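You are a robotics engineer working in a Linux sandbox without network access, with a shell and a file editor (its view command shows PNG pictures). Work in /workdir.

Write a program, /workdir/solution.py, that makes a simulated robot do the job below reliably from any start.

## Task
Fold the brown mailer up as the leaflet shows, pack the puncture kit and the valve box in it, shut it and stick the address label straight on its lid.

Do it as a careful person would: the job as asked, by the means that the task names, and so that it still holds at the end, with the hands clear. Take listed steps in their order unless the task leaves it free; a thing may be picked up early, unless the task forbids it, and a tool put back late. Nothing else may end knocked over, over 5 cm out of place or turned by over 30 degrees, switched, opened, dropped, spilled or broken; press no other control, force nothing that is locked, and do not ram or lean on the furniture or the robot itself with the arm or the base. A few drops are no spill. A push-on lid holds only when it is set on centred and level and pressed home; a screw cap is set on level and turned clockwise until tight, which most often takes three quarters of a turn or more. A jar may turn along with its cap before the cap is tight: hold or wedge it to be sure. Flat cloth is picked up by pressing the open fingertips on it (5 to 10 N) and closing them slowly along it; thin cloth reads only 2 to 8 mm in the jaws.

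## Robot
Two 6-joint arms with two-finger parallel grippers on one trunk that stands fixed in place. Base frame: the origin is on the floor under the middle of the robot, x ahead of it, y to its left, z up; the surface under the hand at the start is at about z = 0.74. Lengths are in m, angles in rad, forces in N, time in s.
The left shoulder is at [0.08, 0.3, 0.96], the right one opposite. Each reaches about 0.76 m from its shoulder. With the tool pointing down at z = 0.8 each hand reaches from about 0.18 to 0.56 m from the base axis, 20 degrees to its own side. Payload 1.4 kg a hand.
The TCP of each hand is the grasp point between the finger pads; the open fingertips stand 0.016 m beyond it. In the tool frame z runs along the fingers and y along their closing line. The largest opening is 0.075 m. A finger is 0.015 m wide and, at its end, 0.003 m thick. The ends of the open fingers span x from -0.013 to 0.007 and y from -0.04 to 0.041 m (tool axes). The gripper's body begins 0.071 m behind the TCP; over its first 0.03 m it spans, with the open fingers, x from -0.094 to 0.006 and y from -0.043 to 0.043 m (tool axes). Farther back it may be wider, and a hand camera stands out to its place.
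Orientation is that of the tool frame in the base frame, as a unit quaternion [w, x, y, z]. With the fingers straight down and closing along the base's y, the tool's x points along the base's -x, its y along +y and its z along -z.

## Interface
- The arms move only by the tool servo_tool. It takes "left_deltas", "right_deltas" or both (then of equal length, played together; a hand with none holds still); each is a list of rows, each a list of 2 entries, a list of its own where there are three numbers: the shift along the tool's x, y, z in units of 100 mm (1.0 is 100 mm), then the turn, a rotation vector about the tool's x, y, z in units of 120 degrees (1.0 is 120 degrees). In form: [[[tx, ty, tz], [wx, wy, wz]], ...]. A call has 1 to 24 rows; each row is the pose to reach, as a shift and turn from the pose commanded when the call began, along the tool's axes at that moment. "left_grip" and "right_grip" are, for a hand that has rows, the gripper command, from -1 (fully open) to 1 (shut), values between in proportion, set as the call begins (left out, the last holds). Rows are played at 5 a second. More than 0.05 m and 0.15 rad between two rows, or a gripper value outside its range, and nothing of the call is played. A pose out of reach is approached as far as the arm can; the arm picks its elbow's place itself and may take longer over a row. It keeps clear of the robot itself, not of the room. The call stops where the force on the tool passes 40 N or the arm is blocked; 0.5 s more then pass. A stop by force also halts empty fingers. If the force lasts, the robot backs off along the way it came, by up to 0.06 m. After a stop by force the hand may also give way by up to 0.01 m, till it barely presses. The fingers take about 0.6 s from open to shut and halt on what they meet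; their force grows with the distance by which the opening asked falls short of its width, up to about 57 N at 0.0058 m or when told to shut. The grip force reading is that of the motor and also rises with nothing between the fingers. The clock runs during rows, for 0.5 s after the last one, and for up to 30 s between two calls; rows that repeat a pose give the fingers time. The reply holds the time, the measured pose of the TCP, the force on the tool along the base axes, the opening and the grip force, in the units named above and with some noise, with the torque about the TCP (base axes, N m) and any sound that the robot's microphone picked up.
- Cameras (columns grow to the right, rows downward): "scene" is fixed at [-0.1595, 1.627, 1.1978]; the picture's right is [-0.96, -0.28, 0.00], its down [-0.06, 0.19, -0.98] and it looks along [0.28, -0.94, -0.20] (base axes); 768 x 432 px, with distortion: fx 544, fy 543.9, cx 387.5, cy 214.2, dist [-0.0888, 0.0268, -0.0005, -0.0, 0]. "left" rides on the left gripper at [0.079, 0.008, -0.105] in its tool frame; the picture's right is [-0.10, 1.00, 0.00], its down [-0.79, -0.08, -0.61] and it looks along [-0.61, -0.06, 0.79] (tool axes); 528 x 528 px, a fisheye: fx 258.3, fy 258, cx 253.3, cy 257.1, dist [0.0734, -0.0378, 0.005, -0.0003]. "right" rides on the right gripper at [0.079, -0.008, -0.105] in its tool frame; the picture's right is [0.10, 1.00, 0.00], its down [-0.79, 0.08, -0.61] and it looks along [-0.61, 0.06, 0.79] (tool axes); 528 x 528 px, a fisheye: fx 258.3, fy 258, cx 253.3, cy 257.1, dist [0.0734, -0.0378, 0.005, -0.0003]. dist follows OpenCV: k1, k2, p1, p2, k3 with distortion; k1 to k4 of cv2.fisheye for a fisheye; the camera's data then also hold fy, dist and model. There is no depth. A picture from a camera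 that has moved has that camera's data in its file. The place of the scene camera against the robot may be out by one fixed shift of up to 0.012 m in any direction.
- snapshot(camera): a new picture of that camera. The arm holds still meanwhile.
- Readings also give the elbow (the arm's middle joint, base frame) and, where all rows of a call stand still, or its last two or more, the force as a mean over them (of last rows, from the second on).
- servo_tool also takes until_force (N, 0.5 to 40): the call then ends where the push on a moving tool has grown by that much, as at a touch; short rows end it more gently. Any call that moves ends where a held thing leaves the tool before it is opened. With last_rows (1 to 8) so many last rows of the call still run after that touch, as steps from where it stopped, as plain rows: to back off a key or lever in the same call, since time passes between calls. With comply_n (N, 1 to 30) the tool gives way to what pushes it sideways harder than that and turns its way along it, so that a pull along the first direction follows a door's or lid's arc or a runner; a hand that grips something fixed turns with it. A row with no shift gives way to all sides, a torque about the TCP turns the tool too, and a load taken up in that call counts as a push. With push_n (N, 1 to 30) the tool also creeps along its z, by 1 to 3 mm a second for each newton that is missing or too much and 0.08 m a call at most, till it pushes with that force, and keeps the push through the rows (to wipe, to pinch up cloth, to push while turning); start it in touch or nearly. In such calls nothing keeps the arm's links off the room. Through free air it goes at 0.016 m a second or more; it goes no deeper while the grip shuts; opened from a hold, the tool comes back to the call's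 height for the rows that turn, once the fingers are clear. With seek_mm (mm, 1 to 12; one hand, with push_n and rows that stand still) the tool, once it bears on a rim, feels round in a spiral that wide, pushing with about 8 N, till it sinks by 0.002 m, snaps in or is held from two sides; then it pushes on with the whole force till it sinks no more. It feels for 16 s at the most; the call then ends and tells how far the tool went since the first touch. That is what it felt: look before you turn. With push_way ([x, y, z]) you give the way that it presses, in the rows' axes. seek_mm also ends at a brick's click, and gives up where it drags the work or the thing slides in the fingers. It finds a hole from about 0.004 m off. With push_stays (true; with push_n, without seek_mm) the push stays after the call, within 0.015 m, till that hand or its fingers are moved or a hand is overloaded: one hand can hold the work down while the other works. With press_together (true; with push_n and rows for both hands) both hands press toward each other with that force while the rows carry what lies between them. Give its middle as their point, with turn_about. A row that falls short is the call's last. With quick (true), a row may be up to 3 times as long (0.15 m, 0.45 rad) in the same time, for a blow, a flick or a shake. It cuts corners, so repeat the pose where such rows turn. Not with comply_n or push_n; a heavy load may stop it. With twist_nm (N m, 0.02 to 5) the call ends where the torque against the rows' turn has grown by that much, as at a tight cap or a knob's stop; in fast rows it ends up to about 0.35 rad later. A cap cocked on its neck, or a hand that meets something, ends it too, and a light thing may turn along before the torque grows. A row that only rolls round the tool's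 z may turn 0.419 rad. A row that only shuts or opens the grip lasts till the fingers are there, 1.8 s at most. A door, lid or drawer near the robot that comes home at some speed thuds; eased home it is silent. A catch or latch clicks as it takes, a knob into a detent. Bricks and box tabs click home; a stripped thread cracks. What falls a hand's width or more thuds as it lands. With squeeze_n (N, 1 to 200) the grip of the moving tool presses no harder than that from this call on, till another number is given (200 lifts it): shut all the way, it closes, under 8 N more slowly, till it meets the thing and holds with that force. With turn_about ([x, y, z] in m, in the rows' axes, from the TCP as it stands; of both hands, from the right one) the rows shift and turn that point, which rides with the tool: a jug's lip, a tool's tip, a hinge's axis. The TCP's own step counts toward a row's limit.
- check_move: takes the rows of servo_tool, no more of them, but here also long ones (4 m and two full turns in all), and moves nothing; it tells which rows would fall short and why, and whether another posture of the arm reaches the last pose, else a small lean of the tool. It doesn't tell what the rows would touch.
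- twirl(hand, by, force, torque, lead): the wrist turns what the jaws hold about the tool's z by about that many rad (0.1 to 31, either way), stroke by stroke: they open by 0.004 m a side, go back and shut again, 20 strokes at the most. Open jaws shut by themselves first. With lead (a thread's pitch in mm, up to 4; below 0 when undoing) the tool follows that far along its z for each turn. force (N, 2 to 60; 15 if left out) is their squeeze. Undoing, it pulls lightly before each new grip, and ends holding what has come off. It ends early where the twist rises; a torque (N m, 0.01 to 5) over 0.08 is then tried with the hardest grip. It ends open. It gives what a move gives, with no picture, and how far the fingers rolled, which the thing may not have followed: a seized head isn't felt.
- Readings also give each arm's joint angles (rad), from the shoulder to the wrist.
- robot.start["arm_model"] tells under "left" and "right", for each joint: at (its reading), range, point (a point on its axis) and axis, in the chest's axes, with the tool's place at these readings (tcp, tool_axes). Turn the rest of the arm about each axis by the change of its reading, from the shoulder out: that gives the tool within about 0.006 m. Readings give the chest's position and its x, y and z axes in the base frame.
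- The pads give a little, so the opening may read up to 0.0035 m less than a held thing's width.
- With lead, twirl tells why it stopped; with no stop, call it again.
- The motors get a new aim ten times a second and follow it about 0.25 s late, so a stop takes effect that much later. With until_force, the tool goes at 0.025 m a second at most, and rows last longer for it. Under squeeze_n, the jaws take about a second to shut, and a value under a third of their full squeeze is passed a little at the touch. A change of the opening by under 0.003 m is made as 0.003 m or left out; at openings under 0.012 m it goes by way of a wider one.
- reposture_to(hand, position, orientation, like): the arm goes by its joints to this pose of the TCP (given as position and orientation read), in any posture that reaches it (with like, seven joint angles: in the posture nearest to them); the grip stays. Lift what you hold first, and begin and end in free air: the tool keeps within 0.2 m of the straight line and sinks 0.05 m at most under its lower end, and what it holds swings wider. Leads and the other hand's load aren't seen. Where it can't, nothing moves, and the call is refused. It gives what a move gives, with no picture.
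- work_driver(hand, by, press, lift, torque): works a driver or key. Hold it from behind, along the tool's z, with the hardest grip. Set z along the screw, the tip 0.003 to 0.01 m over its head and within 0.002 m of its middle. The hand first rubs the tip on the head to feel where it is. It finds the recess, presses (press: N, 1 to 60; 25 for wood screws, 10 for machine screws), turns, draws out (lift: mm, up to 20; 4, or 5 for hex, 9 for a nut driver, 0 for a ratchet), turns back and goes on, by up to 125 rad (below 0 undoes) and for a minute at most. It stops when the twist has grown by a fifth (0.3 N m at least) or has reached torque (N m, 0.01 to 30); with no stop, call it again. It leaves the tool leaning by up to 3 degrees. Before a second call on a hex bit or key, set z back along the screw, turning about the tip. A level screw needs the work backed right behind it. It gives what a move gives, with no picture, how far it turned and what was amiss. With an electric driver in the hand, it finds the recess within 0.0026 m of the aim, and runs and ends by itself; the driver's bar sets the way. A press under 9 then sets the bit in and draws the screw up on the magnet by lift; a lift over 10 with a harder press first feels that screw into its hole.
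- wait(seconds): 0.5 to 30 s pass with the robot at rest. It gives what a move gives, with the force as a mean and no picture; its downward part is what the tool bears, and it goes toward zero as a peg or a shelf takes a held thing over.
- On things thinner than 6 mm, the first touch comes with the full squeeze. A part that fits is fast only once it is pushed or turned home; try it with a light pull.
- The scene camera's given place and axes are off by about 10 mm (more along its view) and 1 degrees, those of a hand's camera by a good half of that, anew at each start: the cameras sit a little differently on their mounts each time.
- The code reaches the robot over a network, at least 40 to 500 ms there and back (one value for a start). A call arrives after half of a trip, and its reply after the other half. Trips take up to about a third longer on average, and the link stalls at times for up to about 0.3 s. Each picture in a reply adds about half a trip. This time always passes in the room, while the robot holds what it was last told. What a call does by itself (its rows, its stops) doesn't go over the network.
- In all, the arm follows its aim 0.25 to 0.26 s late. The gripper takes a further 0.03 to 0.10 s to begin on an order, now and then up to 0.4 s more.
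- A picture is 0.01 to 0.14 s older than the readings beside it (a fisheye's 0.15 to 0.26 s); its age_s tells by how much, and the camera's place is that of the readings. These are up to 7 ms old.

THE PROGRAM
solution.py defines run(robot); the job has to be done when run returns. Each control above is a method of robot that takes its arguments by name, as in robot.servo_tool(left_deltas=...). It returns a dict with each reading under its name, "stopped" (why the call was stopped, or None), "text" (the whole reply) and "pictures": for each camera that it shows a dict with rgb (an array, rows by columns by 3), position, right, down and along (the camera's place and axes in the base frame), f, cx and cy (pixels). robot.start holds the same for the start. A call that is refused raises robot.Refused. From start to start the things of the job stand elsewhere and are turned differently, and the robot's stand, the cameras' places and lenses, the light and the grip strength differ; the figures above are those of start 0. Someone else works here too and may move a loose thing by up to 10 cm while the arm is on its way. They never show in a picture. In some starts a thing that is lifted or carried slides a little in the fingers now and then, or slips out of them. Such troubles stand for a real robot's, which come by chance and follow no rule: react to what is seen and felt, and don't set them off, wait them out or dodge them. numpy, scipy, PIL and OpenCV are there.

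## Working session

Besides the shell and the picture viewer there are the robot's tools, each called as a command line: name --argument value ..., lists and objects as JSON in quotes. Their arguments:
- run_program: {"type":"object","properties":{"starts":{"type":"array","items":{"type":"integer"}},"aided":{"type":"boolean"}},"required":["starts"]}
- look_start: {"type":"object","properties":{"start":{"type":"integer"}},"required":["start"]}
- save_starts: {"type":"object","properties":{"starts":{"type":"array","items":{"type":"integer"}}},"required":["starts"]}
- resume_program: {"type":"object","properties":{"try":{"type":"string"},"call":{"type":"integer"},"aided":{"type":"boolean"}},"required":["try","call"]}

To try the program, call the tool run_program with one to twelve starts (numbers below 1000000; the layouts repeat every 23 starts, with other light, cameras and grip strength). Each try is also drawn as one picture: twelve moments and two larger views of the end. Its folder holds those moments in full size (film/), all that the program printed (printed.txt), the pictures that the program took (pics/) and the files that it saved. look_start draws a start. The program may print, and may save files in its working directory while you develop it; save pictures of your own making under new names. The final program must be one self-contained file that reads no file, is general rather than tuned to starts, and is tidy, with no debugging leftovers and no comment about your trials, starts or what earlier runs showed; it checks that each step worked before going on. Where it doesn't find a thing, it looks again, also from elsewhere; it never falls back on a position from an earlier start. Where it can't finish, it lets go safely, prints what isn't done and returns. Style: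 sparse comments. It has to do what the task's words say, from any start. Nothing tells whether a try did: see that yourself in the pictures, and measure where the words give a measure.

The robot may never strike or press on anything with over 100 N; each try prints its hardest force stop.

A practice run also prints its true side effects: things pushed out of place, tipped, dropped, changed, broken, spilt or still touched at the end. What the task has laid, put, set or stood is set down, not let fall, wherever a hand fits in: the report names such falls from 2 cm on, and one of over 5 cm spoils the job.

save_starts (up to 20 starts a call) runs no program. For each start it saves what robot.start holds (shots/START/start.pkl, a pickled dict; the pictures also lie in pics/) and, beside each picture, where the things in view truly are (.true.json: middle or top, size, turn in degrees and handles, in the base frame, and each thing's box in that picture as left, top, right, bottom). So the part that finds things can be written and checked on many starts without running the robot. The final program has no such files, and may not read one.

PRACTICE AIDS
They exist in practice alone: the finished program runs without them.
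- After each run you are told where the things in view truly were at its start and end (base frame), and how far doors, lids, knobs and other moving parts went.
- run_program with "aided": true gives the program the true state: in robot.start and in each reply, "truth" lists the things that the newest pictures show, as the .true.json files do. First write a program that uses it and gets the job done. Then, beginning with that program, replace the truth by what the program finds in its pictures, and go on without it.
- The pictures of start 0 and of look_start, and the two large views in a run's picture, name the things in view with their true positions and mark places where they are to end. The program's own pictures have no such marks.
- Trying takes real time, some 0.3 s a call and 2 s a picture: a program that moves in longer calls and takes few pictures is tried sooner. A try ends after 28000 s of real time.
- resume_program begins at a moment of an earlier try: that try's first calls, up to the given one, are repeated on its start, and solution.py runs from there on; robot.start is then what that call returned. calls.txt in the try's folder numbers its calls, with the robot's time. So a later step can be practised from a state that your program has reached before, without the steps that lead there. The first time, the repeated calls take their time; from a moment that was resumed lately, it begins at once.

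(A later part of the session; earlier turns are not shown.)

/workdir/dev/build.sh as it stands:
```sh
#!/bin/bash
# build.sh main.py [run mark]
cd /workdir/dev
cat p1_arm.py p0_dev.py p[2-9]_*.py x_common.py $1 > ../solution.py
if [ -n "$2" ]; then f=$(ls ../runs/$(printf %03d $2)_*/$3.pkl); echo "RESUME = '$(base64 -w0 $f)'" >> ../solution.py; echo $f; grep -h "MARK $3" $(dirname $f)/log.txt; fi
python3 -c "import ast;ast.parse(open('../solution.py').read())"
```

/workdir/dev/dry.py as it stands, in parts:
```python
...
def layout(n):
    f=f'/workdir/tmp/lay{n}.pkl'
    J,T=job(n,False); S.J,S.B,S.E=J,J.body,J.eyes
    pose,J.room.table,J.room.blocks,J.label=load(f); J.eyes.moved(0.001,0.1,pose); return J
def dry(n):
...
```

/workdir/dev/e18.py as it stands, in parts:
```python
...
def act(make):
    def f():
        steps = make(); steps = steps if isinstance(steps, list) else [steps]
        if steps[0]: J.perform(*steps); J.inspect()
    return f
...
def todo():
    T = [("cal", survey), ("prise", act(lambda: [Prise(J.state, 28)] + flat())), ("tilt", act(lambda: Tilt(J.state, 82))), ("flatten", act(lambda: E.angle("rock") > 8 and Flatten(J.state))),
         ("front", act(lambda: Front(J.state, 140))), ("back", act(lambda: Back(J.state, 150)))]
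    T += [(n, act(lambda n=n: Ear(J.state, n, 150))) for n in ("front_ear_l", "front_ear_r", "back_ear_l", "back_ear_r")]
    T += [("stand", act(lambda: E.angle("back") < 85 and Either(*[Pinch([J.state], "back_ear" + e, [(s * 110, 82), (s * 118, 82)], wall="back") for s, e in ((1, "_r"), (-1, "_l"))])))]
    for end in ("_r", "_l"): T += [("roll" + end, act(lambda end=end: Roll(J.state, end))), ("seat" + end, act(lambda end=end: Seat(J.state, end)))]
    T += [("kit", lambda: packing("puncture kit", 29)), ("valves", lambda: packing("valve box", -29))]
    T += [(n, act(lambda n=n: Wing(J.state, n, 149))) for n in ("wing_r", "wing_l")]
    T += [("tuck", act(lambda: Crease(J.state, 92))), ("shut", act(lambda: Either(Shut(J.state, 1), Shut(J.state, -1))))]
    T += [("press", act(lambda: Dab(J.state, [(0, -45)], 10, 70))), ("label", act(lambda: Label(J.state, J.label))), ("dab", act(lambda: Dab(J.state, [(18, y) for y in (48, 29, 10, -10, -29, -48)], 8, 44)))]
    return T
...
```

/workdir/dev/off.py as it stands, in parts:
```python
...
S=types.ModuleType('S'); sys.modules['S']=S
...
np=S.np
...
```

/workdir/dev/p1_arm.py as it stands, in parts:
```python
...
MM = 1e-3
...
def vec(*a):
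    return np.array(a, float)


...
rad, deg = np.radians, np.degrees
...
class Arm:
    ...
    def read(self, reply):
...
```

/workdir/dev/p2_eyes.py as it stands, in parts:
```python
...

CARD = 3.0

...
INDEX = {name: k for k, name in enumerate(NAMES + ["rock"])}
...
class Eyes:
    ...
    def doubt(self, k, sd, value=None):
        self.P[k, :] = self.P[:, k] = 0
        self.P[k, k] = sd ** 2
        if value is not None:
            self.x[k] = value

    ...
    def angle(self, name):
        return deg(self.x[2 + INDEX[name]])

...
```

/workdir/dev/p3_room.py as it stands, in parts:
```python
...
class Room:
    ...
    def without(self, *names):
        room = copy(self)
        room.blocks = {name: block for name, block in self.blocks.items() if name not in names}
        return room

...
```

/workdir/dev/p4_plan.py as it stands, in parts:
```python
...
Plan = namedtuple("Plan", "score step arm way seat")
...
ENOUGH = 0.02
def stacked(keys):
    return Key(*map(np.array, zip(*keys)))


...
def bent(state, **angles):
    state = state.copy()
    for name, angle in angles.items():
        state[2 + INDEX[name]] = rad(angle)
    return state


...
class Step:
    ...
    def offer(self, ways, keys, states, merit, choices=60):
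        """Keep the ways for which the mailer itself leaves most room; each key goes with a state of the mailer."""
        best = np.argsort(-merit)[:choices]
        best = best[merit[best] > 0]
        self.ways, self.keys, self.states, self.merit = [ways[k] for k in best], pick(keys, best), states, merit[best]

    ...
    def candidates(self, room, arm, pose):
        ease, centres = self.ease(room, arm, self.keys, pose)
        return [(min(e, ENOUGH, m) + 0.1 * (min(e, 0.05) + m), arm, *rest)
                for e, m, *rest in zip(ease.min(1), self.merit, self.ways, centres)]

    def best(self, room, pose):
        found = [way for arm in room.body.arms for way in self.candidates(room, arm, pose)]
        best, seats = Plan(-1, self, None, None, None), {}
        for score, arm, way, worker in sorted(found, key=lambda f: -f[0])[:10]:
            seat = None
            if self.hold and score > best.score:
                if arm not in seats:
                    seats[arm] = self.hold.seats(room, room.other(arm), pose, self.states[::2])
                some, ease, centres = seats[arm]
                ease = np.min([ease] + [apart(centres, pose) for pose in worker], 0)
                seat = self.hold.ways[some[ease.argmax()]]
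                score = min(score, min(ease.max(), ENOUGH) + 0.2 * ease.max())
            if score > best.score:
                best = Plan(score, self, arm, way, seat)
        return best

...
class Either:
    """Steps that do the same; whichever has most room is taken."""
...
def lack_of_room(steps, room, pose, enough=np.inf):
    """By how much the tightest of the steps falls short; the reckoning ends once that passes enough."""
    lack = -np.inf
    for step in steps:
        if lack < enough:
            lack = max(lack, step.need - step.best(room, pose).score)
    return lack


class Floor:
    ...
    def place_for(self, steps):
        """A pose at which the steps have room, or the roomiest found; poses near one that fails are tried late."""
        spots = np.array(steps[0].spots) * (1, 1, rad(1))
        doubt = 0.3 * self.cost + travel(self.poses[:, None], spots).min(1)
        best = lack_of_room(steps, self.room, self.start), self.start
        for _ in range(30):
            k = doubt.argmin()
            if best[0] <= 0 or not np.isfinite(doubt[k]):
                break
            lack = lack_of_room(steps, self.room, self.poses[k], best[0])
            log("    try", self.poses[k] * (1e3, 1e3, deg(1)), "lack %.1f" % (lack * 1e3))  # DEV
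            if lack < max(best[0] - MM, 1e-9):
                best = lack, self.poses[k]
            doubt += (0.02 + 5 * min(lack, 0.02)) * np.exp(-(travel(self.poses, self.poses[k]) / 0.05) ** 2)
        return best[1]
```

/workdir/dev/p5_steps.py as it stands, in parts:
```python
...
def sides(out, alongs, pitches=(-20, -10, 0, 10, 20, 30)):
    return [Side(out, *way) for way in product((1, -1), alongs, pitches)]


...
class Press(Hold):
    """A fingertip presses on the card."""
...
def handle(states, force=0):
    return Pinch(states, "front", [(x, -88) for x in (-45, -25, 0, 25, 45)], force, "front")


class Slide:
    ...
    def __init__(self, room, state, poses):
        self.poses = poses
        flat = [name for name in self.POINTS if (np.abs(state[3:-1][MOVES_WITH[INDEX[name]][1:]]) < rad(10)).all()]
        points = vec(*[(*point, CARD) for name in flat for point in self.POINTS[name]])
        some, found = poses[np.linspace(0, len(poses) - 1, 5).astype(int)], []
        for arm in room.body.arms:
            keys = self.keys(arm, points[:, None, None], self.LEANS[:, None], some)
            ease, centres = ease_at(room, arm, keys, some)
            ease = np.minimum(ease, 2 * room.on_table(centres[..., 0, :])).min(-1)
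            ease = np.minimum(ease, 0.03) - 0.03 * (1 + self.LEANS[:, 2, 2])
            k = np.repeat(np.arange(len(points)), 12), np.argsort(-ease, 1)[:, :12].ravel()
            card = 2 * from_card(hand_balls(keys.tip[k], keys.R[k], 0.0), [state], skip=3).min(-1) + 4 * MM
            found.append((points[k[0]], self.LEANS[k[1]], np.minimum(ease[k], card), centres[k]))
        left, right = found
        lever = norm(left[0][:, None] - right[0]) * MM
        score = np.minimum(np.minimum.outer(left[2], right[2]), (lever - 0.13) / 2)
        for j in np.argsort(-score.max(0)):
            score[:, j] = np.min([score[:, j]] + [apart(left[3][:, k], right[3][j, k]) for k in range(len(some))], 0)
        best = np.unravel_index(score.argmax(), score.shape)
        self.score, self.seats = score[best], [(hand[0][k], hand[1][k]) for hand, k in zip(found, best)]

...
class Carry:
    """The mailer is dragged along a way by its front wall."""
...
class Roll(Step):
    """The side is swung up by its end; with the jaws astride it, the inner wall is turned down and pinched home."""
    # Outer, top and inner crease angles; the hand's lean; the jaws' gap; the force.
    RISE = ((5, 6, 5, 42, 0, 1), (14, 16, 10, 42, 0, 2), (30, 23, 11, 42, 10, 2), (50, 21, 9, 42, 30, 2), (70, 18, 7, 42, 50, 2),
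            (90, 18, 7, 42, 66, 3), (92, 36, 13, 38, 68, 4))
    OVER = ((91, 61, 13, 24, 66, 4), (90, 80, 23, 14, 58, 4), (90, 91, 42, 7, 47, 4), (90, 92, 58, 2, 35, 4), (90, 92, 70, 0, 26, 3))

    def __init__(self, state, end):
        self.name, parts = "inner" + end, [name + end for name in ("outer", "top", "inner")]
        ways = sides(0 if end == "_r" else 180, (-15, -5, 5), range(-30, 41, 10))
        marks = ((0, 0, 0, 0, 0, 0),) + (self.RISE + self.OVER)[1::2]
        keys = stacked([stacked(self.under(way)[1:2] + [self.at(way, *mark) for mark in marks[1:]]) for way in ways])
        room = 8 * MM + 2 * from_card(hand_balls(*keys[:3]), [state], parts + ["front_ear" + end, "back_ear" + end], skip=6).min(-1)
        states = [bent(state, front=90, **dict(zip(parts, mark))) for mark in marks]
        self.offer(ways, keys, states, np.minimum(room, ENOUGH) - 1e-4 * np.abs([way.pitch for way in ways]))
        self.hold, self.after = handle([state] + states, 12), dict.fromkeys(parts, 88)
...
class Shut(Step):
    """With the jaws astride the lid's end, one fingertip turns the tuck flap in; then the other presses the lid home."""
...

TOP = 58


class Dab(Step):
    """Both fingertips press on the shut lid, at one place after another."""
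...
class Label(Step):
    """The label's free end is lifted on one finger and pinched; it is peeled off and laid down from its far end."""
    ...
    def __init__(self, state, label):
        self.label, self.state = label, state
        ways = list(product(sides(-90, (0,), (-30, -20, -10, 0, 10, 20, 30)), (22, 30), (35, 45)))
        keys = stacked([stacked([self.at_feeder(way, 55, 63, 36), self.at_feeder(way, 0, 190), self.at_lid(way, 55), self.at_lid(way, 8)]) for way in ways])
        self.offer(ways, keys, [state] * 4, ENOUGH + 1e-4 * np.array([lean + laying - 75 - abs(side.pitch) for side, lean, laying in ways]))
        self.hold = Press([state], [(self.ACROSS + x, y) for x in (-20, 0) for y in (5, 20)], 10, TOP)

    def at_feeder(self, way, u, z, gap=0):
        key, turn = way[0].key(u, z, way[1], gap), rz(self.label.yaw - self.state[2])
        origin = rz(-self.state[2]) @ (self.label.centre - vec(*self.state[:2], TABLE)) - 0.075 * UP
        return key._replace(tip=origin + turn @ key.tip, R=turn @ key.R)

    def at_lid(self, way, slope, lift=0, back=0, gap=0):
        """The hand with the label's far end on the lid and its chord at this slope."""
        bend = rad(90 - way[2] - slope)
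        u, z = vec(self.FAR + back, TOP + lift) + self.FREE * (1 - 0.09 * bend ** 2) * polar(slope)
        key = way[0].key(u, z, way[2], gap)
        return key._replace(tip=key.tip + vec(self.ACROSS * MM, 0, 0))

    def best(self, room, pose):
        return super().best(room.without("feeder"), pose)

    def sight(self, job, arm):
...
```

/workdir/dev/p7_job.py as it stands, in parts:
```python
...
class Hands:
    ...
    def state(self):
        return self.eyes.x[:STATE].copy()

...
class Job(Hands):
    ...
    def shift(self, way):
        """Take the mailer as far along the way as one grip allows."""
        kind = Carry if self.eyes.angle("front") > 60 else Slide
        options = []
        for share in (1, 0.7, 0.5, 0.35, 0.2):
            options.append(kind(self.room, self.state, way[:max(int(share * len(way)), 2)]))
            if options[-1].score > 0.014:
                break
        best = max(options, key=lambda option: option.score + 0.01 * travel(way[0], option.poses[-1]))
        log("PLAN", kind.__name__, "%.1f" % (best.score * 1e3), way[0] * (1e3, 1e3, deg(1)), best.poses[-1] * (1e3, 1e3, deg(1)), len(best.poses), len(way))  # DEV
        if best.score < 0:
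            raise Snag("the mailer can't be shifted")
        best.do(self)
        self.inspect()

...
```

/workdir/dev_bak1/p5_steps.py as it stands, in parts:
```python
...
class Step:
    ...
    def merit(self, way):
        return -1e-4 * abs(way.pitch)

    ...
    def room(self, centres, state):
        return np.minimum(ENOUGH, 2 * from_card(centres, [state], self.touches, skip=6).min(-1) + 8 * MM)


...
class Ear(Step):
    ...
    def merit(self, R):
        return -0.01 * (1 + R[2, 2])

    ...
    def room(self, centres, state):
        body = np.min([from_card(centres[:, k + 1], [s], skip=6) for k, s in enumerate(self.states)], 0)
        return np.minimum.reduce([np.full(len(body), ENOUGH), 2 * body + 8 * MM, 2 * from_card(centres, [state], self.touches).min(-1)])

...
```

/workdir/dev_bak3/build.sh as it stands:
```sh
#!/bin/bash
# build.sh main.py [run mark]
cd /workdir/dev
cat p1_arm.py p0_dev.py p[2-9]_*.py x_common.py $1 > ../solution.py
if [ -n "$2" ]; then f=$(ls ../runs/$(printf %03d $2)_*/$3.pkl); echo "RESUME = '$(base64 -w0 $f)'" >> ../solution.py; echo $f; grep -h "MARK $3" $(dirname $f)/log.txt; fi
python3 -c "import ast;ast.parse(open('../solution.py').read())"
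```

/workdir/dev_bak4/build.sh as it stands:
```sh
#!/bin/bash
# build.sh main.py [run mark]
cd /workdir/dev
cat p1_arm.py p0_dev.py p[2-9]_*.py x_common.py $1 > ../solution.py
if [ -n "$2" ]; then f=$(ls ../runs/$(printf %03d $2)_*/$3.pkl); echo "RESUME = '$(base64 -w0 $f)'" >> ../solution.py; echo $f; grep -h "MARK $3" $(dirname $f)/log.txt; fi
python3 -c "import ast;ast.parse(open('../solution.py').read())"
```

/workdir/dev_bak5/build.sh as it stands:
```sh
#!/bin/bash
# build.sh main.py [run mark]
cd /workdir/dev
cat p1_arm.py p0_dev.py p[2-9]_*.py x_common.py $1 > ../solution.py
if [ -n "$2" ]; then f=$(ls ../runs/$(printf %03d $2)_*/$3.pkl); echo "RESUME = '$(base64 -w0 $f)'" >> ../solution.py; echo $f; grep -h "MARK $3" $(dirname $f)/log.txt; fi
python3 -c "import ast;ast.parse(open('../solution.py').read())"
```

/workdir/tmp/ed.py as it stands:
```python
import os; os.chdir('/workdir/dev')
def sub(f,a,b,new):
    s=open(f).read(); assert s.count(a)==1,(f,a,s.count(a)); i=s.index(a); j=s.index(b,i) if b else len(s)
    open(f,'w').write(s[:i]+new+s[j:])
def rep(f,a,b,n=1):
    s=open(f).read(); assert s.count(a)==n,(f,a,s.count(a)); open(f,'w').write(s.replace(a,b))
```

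```bash
cd /workdir/dev && cat > ../tmp/d3.py <<'E'
exec(open('/workdir/dev/dry.py').read().split("if __name__")[0])
o=S.Carry.__init__
def init(self,room,state,poses):
    print('carry',{k:round(np.degrees(state[2+i])) for k,i in S.INDEX.items() if abs(state[2+i])>0.03}, len(S.handle([state]).ways),flush=True)
    o(self,room,state,poses)
S.Carry.__init__=init
print(dry(3))
E
./build.sh e18.py; timeout 500 python3 ../tmp/d3.py 2>&1 | tail -20
```

```text
    if steps[0]: J.perform(*steps); J.inspect()
                 ~~~~~~~~~^^^^^^^^
  File "solution.py", line 2292, in perform
    self.make_room([step, *later])
    ~~~~~~~~~~~~~~^^^^^^^^^^^^^^^^
  File "solution.py", line 2287, in make_room
    self.shift(way)
    ~~~~~~~~~~^^^^^
  File "solution.py", line 2261, in shift
    options.append(kind(self.room, self.state, way[:max(int(share * len(way)), 2)]))
                   ~~~~^^^^^^^^^^^^^^^^^^^^^^^^^^^^^^^^^^^^^^^^^^^^^^^^^^^^^^^^^^^^
  File "/workdir/dev/../tmp/d3.py", line 5, in init
    o(self,room,state,poses)
    ~^^^^^^^^^^^^^^^^^^^^^^^
  File "solution.py", line 1379, in __init__
    if ease.max() > self.score:
       ~~~~~~~~^^
    return umr_maximum(a, axis, None, out, keepdims, initial, where)
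ValueError: zero-size array to reduction operation maximum which has no identity
```

```bash
cd /workdir/dev && timeout 500 python3 ../tmp/d3.py 2>&1 | grep carry
```

```text
carry {'base': 180, 'front': 82, 'back': 88} 48
carry {'base': 270, 'front': 82, 'back': 88, 'front_ear_r': 88, 'back_ear_r': 88, 'outer_r': 90, 'top_r': 90, 'inner_r': 90, 'front_ear_l': 88, 'back_ear_l': 88, 'outer_l': 90, 'top_l': 90, 'inner_l': 90} 50
carry {'base': 240, 'front': 82, 'back': 88, 'front_ear_r': 88, 'back_ear_r': 88, 'outer_r': 90, 'top_r': 90, 'inner_r': 90, 'front_ear_l': 88, 'back_ear_l': 88, 'outer_l': 90, 'top_l': 90, 'inner_l': 90} 50
carry {'base': 270, 'front': 82, 'back': 88, 'lid': 85, 'tuck': 92, 'front_ear_r': 88, 'back_ear_r': 88, 'outer_r': 90, 'top_r': 90, 'inner_r': 90, 'wing_r': 87, 'front_ear_l': 88, 'back_ear_l': 88, 'outer_l': 90, 'top_l': 90, 'inner_l': 90, 'wing_l': 87} 0
```

```bash
cd /workdir/dev && cat > ../tmp/e1.py <<'E'
exec(open('/workdir/tmp/ed.py').read())
sub('p5_steps.py','''        self.label, self.state = label, state
''','''    def at_feeder''','''        self.label, self.state = label, state
        self.hold = Press([state], [(self.ACROSS + x, y) for x in (-20, 0) for y in (5, 20)], 10, TOP)

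''')
rep('p5_steps.py','''        return super().best(room.without("feeder"), pose)
''','''        self.state = np.r_[pose[:3], self.state[3:]]
        ways = list(product(sides(-90, (0,), (-30, -20, -10, 0, 10, 20, 30)), (22, 30), (35, 45)))
        keys = stacked([stacked([self.at_feeder(way, 55, 63, 36), self.at_feeder(way, 0, 190), self.at_lid(way, 55), self.at_lid(way, 8)]) for way in ways])
        self.offer(ways, keys, [self.state] * 4, ENOUGH + 1e-4 * np.array([lean + laying - 75 - abs(side.pitch) for side, lean, laying in ways]))
        return super().best(room.without("feeder"), pose)
''')
rep('p4_plan.py','''        best = np.argsort(-merit)[:choices]
        best = best[merit[best] > 0]
''','''        best = np.argsort(-merit)[:min(choices, (merit > 0).sum() + 1)]
''')
E
python3 ../tmp/e1.py; ./build.sh e18.py; cat > ../tmp/d4.py <<'E'
exec(open('/workdir/dev/dry.py').read().split("if __name__")[0])
S.log=lambda *a:None
for n in range(10):
    J=layout(n)
    for k in S.BOXES: del J.room.blocks[k]
    st=S.bent(J.state,front=88,back=88,lid=90,tuck=90,**{a+e:90 for a in ('front_ear','back_ear','outer','top','inner','wing') for e in ('_l','_r')})
    L=S.Label(st,J.label)
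    out=[]
    for pose in [(.35,.03,-95),(.38,.18,-140),(.38,-.15,-40),(.35,.12,-90),(.42,.05,-90),(.35,.03,-70),(.35,.03,-115),(.45,.15,-90),(.3,.1,-90)]:
        p=L.best(J.room,np.array(pose)*(1,1,np.pi/180)); out.append('%.0f%s'%(p.score*1e3,p.arm.name[0] if p.arm else ''))
    print(n,J.label.pose*(1e3,1e3,57.3),out,flush=True)
E
python3 ../tmp/d4.py
```

```text
0 [ 432. -116. -105.] ['23r', '10l', '-21r', '22r', '25r', '24r', '20r', '22r', '4r']
1 [ 344. -280.  -80.] ['22r', '-0r', '25r', '21r', '23r', '23r', '15r', '22r', '4r']
2 [ 328. -144.  -70.] ['21r', '-0r', '25r', '20r', '22r', '22r', '19r', '22r', '4r']
3 [ 264. -424.  -80.] ['-19r', '-52l', '21r', '-21r', '1r', '21r', '-38r', '-8r', '-30r']
4 [ 456. -268.  -75.] ['22r', '-0r', '26r', '20r', '24r', '25r', '15r', '21r', '4r']
5 [ 404. -284.  -65.] ['18r', '-14r', '26r', '15r', '5r', '22r', '1r', '2r', '4r']
6 [ 520. -192.  -65.] ['22r', '-0r', '24r', '20r', '24r', '24r', '15r', '21r', '4r']
7 [ 312. -212.  -65.] ['15r', '-1r', '23r', '15r', '15r', '22r', '15r', '15r', '2r']
8 [ 332. -232. -125.] ['21r', '-7l', '19r', '15r', '21r', '23r', '-16l', '5r', '4r']
9 [ 528. -192.  -80.] ['22r', '-0r', '24r', '22r', '24r', '24r', '20r', '22r', '4r']
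```

```bash
cd /workdir/dev && cat > ../tmp/d5.py <<'E'
exec(open('/workdir/dev/dry.py').read().split("if __name__")[0])
S.log=lambda *a:None
def f(n):
    J=layout(n)
    for k in S.BOXES: del J.room.blocks[k]
    st=S.bent(J.state,front=82,back=88,**{a+e:88 for a in ('front_ear','back_ear') for e in ('_l','_r')})
    L=S.Roll(st,'_r'); out=[str({k:b.pose*(1e3,1e3,57.3) for k,b in J.room.blocks.items()})]
    for yaw in (-120,-105,-90,-75,-60):
        for x in (.37,.41,.45,.49):
            out.append(f'{yaw} {x} '+' '.join('%4.0f'%(L.best(J.room,np.array((x,y,np.radians(yaw)))).score*1e3) for y in (.08,.12,.16,.2,.24,.28,.32)))
    return '\n'.join(out)
with Pool(2) as P:
    for r in P.imap(f,(0,2)): print(r)
E
python3 ../tmp/d5.py
```

```text
{'leaflet': array([ 735., -210.,    0.]), 'feeder': array([ 447.5, -120.1, -105. ])}
-120 0.37  -15  -15  -15  -15  -15  -15  -15
-120 0.41    5    1   -8   -5   -5   -4   -2
-120 0.45    6    3    2   -3   -4   -0   -0
-120 0.49   -5   -3  -11   -4   -0   -0   -0
-105 0.37  -12  -12  -12   -8   -8   -2   -3
-105 0.41    8    0    8    9   -0   -0   -0
-105 0.45   -7   -7   -4    0   -1   -0   -0
-105 0.49  -12  -14  -14   -5   -2   -0   -0
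-90 0.37   -1   -8   -6    2    6    7   -0
-90 0.41  -10  -13  -16  -14   -7   -0   -0
-90 0.45  -12  -16  -16  -16  -16   -0   -0
-90 0.49  -12  -16  -16  -16  -11   -0   -0
-75 0.37  -12  -16  -16  -16  -16   13   -0
-75 0.41  -12  -16  -16  -16   -8   13   -0
-75 0.45  -13  -16  -16  -16   -9   -0   -0
-75 0.49   -6  -22  -22  -22   -6   -0   -0
-60 0.37  -16  -16  -16  -16  -11   19    7
-60 0.41  -12  -16  -22  -22  -19   11   -0
-60 0.45   -7  -22  -22  -22   -9   -0   -0
-60 0.49  -21  -23  -23  -23  -10   -1   -0
{'leaflet': array([ 763., -316.,    0.]), 'feeder': array([ 343. , -138.5,  -70. ])}
-120 0.37  -15  -15  -15  -15  -15  -15  -15
-120 0.41  -14  -14  -16   -8   -8   -4   -2
-120 0.45  -16  -16  -11   -7   -4   -0   -0
-120 0.49  -16  -16  -12   -4   -0   -0   -0
-105 0.37  -16  -16  -16  -14   -4   -2   -3
-105 0.41  -16  -16  -16  -10   -2   -0   -0
-105 0.45  -16  -16  -16   -7   -3   -0   -0
-105 0.49  -22  -16  -16  -12   -1   -0   -0
-90 0.37  -15  -16  -16  -16   -1    7   -0
-90 0.41  -15  -16  -16  -16   -7   -0   -0
-90 0.45  -22  -22  -16   -7   -0   -0   -0
-90 0.49  -22  -22  -22  -13   -0   -0   -0
-75 0.37  -16  -22  -22  -16    6   19   -0
-75 0.41   -9  -22  -22  -14    3   13   -0
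-75 0.45    6  -22  -22  -22    6   -0   -0
-75 0.49   10  -21  -10   -0   -0   -0   -0
-60 0.37   11  -22  -22  -22    1   19    7
-60 0.41   12  -14  -14   -1   -0   15   -0
-60 0.45   -6    5   18   15   15   -0   -0
-60 0.49  -12   12   19   19    7   -0   -0
```

```bash
cd /workdir/dev && cat > ../tmp/e1.py <<'E'
exec(open('/workdir/tmp/ed.py').read())
rep('p4_plan.py','''    def best(self, room, pose):
        found = [way for arm in room.body.arms for way in self.candidates(room, arm, pose)]
        best, seats = Plan(-1, self, None, None, None), {}
''','''    def best(self, room, pose, least=-1):
        """The plan with most room; below least, its score is only an upper bound."""
        found = [way for arm in room.body.arms for way in self.candidates(room, arm, pose)]
        best, seats = Plan(-1, self, None, None, None), {}
''')
rep('p4_plan.py','''            if self.hold and score > best.score:''','''            if self.hold and score > max(best.score, least):''')
rep('p4_plan.py','''    def best(self, room, pose):
        return max((step.best(room, pose) for step''','''    def best(self, room, pose, least=-1):
        return max((step.best(room, pose, least) for step''')
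rep('p4_plan.py','step.need - step.best(room, pose).score)','step.need - step.best(room, pose, step.need - enough).score)')
rep('p4_plan.py','''        for _ in range(30):
            k = doubt.argmin()
            if best[0] <= 0 or not np.isfinite(doubt[k]):''','''        for tries in range(150):
            k = doubt.argmin()
            if best[0] <= max(tries - 25, 0) * 0.08 * MM or not np.isfinite(doubt[k]):''')
rep('p5_steps.py','''    def best(self, room, pose):
        return super().best(room.without(self.name), pose)''','''    def best(self, room, pose, least=-1):
        return super().best(room.without(self.name), pose, least)''')
rep('p5_steps.py','''    def best(self, room, pose):
        self.state =''','''    def best(self, room, pose, least=-1):
        self.state =''')
rep('p5_steps.py','room.without("feeder"), pose)','room.without("feeder"), pose, least)')
rep('p5_steps.py','''(90, 92, 70, 0, 26, 3))
''','''(90, 92, 70, 0, 26, 3))
    spots = [(0.42, 0.04, -90), (0.42, 0.16, -90), (0.38, 0.275, -68), (0.47, 0.18, -60)]
''')
rep('p5_steps.py','''        points = vec(*[(*point, CARD) for name in flat for point in self.POINTS[name]])
''','''        points = vec(*[(*point, CARD) for name in flat for point in self.POINTS[name]])
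        if state[2 + INDEX["lid"]] > rad(60):
            points = vec(*product((-68, 68), (-46, 46), [TOP]))
''')
rep('p5_steps.py','''TOP = 58


''','')
rep('p2_eyes.py','CARD = 3.0','CARD, TOP = 3.0, 58.0')
rep('p7_job.py','kind = Carry if self.eyes.angle("front") > 60 else Slide','kind = Carry if self.eyes.angle("front") > 60 > self.eyes.angle("lid") else Slide')
rep('e18.py','act(lambda: Either(Shut(J.state, 1), Shut(J.state, -1)))','act(lambda: [Either(Shut(J.state, 1), Shut(J.state, -1)), Label(bent(J.state, lid=90, tuck=90), J.label)])')
E
python3 ../tmp/e1.py; ./build.sh e18.py; timeout 570 python3 dry.py 0 1 2 3 4 5 6 7 8 9
```

```text
== 0 53s
aside puncture kit 53 (np.float64(5.09633538755033), (180, -15, 0)); to [0.4 0.5]; aside valve box 20 (np.float64(26.374606733313602), (180, 30, -12)); to [0.5 0.5]; Slide 25.5 [ 347.6 95.8 -104.3] [375. 160. -45.] 30 30; front 24.6; back 21.4; rock 27.8; front 21.5; back 11.1; Carry 30.0 [375. 160. -45.] [390. 175. -90.] 23 23; front_ear_l 22.2; front_ear_r 23.4; back_ear_l 15.5; Carry 30.0 [390. 175. -90.] [345. 175. -82.5] 10 10; back_ear_r 17.3; aside puncture kit 17 (np.float64(26.785791486743364), (0, 30, -12)); to [0.4 0.5]; Carry 30.0 [345. 175. -82.5] [375. 280. -67.5] 20 20; inner_r 17.9; top_r 26.0; aside puncture kit 9 (np.float64(26.187598668061362), (0, 30, -12)); to [0.4 0.5]; Carry 30.0 [375. 280. -67.5] [420. 160. -90.] 25 25; inner_l 22.5; top_l 26.2; puncture kit; to [0.4 0.1]; valve box; to [0.4 0.2]; wing_r 20.4; Carry 30.0 [420. 160. -90.] [375. 70. -90.] 14 14; wing_l 20.2; tuck 21.3; lid 16.2; dab 25.4; label 23.8; dab 22.7
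== 1 40s
Slide 28.6 [318.7 -5.8 -64.3] [405. 40. -52.5] 18 18; front 25.2; back 25.1; rock 27.0; front 25.1; back 21.3; front_ear_l 16.8; front_ear_r 23.8; back_ear_l 19.8; Carry 30.0 [405. 40. -52.5] [ 405. 40. -105.] 19 19; back_ear_r 16.2; aside valve box 64 (np.float64(27.33805393405079), (0, 15, 0)); to [0.4 0.5]; Carry 30.0 [ 405. 40. -105.] [420. 160. -90.] 22 22; inner_r 21.7; top_r 25.3; inner_l 21.6; top_l 26.2; Carry 30.0 [420. 160. -90.] [ 420. 70. -120.] 23 23; puncture kit; to [0.4 0. ]; valve box; to [0.4 0.1]; Carry 30.0 [ 420. 70. -120.] [360. 25. -90.] 21 21; wing_r 24.9; wing_l 24.2; tuck 25.4; lid 18.7; dab 25.1; label 21.9; dab 19.2
== 2 38s
front 25.2; back 24.3; rock 26.3; front 24.4; back 20.2; front_ear_l 16.7; front_ear_r 15.4; back_ear_l 16.2; aside puncture kit 41 (np.float64(27.982713895214374), (0, 30, 0)); to [0.4 0.5]; Carry 30.0 [438.6 110.7 -67.6] [420. 175. -90.] 17 17; back_ear_r 22.6; Carry 30.0 [420. 175. -90.] [465. 175. -60.] 17 17; inner_r 19.3; top_r 24.0; Carry 30.0 [465. 175. -60.] [420. 160. -90.] 17 17; inner_l 21.4; top_l 26.2; puncture kit; to [0.4 0.1]; valve box; to [0.4 0.2]; wing_r 20.4; Carry 30.0 [420. 160. -90.] [375. 55. -90.] 16 16; wing_l 21.5; tuck 23.4; lid 15.5; dab 25.3; label 22.0; dab 20.6
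== 3 49s
aside valve box 92 (np.float64(26.9160962879265), (180, 30, 0)); to [0.4 0.5]; Slide 26.9 [566. -9.7 70.4] [480. 40. 150.] 40 40; front 23.2; back 24.8; rock 27.5; Slide 24.5 [480. 40. 150.] [480. 40. 180.] 11 11; front 24.9; back 17.1; Carry 14.1 [480. 40. 180.] [420. 40. 270.] 38 38; front_ear_l 24.4; front_ear_r 24.5; back_ear_l 22.6; back_ear_r 23.5; inner_r 22.5; top_r 24.9; inner_l 21.7; top_l 25.6; Carry 30.0 [420. 40. 270.] [420. 85. 240.] 17 17; puncture kit; to [0.4 0.1]; valve box; to [0.4 0.1]; Carry 30.0 [420. 85. 240.] [360. 25. 270.] 22 22; wing_r 24.9; wing_l 24.2; tuck 25.4; Carry 21.4 [360. 25. 270.] [ 375. -140. 322.5] 39 39; lid 24.0; dab 26.1; label 20.8; dab 25.0
== 4 45s
aside valve box 95 (np.float64(27.8119852177904), (0, 30, 0)); to [0.4 0.5]; front 25.4; Slide 28.6 [343.2 16. -62.2] [405. 40. -52.5] 13 13; back 25.2; rock 27.0; front 25.2; back 13.6; front_ear_l 16.8; front_ear_r 23.7; back_ear_l 19.8; Carry 30.0 [405. 40. -52.5] [ 420. 40. -120.] 25 25; back_ear_r 16.8; Carry 30.0 [ 420. 40. -120.] [420. 160. -90.] 26 26; inner_r 21.7; top_r 25.3; inner_l 21.8; top_l 26.2; Carry 30.0 [420. 160. -90.] [420. 25. -90.] 18 18; puncture kit; to [ 0.4 -0. ]; valve box; to [0.4 0.1]; Carry 30.0 [420. 25. -90.] [360. 25. -90.] 9 9; wing_r 24.9; wing_l 24.2; tuck 25.4; lid 18.7; dab 25.1; label 22.8; dab 19.2
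== 5 49s
aside puncture kit 65 (np.float64(26.5112421567591), (180, 15, 0)); to [0.4 0.5]; Slide 28.2 [ 299.8 90.7 -167.7] [ 360. 145. -142.5] 20 20; front 25.7; back 25.2; rock 27.0; front 24.3; back 21.8; front_ear_l 24.8; aside valve box 62 (np.float64(26.235958449208876), (0, 15, 0)); to [0.5 0.4]; Carry 22.2 [ 360. 145. -142.5] [420. 40. -90.] 34 34; front_ear_r 24.1; back_ear_l 22.6; Carry 30.0 [420. 40. -90.] [ 420. 85. -105.] 12 12; back_ear_r 23.7; Carry 30.0 [ 420. 85. -105.] [420. 160. -90.] 16 16; inner_r 21.7; top_r 25.3; aside valve box 37 (np.float64(25.869389562039643), (0, 15, 0)); to [0.5 0.5]; inner_l 21.5; top_l 26.2; puncture kit; to [0.4 0.1]; valve box; to [0.4 0.2]; wing_r 20.4; Carry 30.0 [420. 160. -90.] [360. 25. -90.] 20 20; wing_l 24.2; tuck 25.4; lid 18.7; dab 25.1; label 17.8; dab 19.2
== 6 45s
Slide 29.0 [ 339.4 130.6 -106.8] [ 360. 145. -142.5] 16 16; front 25.7; back 24.5; rock 27.0; front 24.3; back 22.8; front_ear_l 25.0; Carry 23.5 [ 360. 145. -142.5] [405. 70. -90.] 30 30; front_ear_r 24.4; back_ear_l 22.6; Carry 30.0 [405. 70. -90.] [405. 115. -97.5] 10 10; back_ear_r 23.5; inner_r 21.7; top_r 25.2; inner_l 21.0; top_l 26.2; puncture kit; to [0.4 0.1]; valve box; to [0.4 0.1]; wing_r 18.6; Carry 30.0 [405. 115. -97.5] [360. 25. -90.] 17 17; wing_l 24.2; tuck 25.4; lid 18.7; dab 25.1; label 22.6; dab 19.2
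== 7 47s
aside puncture kit 53 (np.float64(27.814090240896395), (180, 30, 0)); to [0.4 0.5]; Slide 27.2 [568.9 16.6 84.8] [480. 40. 7.5] 39 39; front 22.3; back 24.4; rock 28.0; front 24.6; back 21.8; Carry 20.5 [480. 40. 7.5] [420. 40. -75.] 36 36; front_ear_l 23.6; Carry 30.0 [420. 40. -75.] [450. 55. -90.] 11 11; front_ear_r 20.7; back_ear_l 20.7; back_ear_r 22.6; aside valve box 32 (np.float64(26.998566623696586), (0, 30, 0)); to [0.5 0.4]; Carry 30.0 [450. 55. -90.] [465. 175. -60.] 26 26; inner_r 19.3; top_r 24.0; aside valve box 27 (np.float64(26.547391182853488), (0, 30, 0)); to [0.5 0.5]; Carry 30.0 [465. 175. -60.] [420. 160. -90.] 17 17; inner_l 21.7; top_l 26.2; puncture kit; to [0.4 0.1]; valve box; to [0.4 0.2]; wing_r 20.4; Carry 30.0 [420. 160. -90.] [360. 25. -90.] 20 20; wing_l 24.2; tuck 25.4; Carry 30.0 [360. 25. -90.] [360. 25. -67.5] 9 9; lid 17.6; dab 25.2; label 22.3; dab 24.1
== 8 42s
front 25.9; back 17.0; rock 26.3; front 15.9; back 16.9; front_ear_l 24.4; Carry 30.0 [ 369. 72.9 -108.1] [420. 40. -90.] 18 18; front_ear_r 20.9; back_ear_l 22.6; Carry 30.0 [420. 40. -90.] [ 420. 70. -105.] 10 10; back_ear_r 20.4; aside valve box 35 (np.float64(23.761554214455025), (0, 0, -12)); to [0.4 0.5]; Carry 30.0 [ 420. 70. -105.] [420. 160. -90.] 18 18; inner_r 21.7; top_r 25.3; inner_l 21.2; top_l 26.2; puncture kit; to [0.4 0.1]; valve box; to [0.4 0.2]; wing_r 20.4; Carry 30.0 [420. 160. -90.] [360. 25. -90.] 20 20; wing_l 24.2; tuck 25.4; lid 18.7; dab 25.1; label 21.8; dab 19.2
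== 9 54s
aside puncture kit 35 (np.float64(27.05431628374444), (180, 30, 0)); to [0.4 0.5]; Slide 24.5 [567.7 149.4 114.2] [435. 175. 217.5] 53 53; front 24.7; back 25.6; rock 26.3; front 18.6; back 17.2; front_ear_l 24.3; front_ear_r 18.3; Carry 19.0 [435. 175. 217.5] [435. 85. 270.] 30 30; back_ear_l 22.6; Carry 30.0 [435. 85. 270.] [405. 145. 270.] 10 10; back_ear_r 23.6; inner_r 20.8; top_r 25.3; inner_l 22.5; top_l 26.3; puncture kit; to [0.4 0.1]; valve box; to [0.4 0.2]; wing_r 24.0; Carry 30.0 [405. 145. 270.] [405. 40. 270.] 15 15; wing_l 20.6; tuck 21.6; Carry 28.7 [405. 40. 270.] [405. 10. 262.5] 8 8; lid 13.3; dab 24.9; label 23.6; dab 23.6
```

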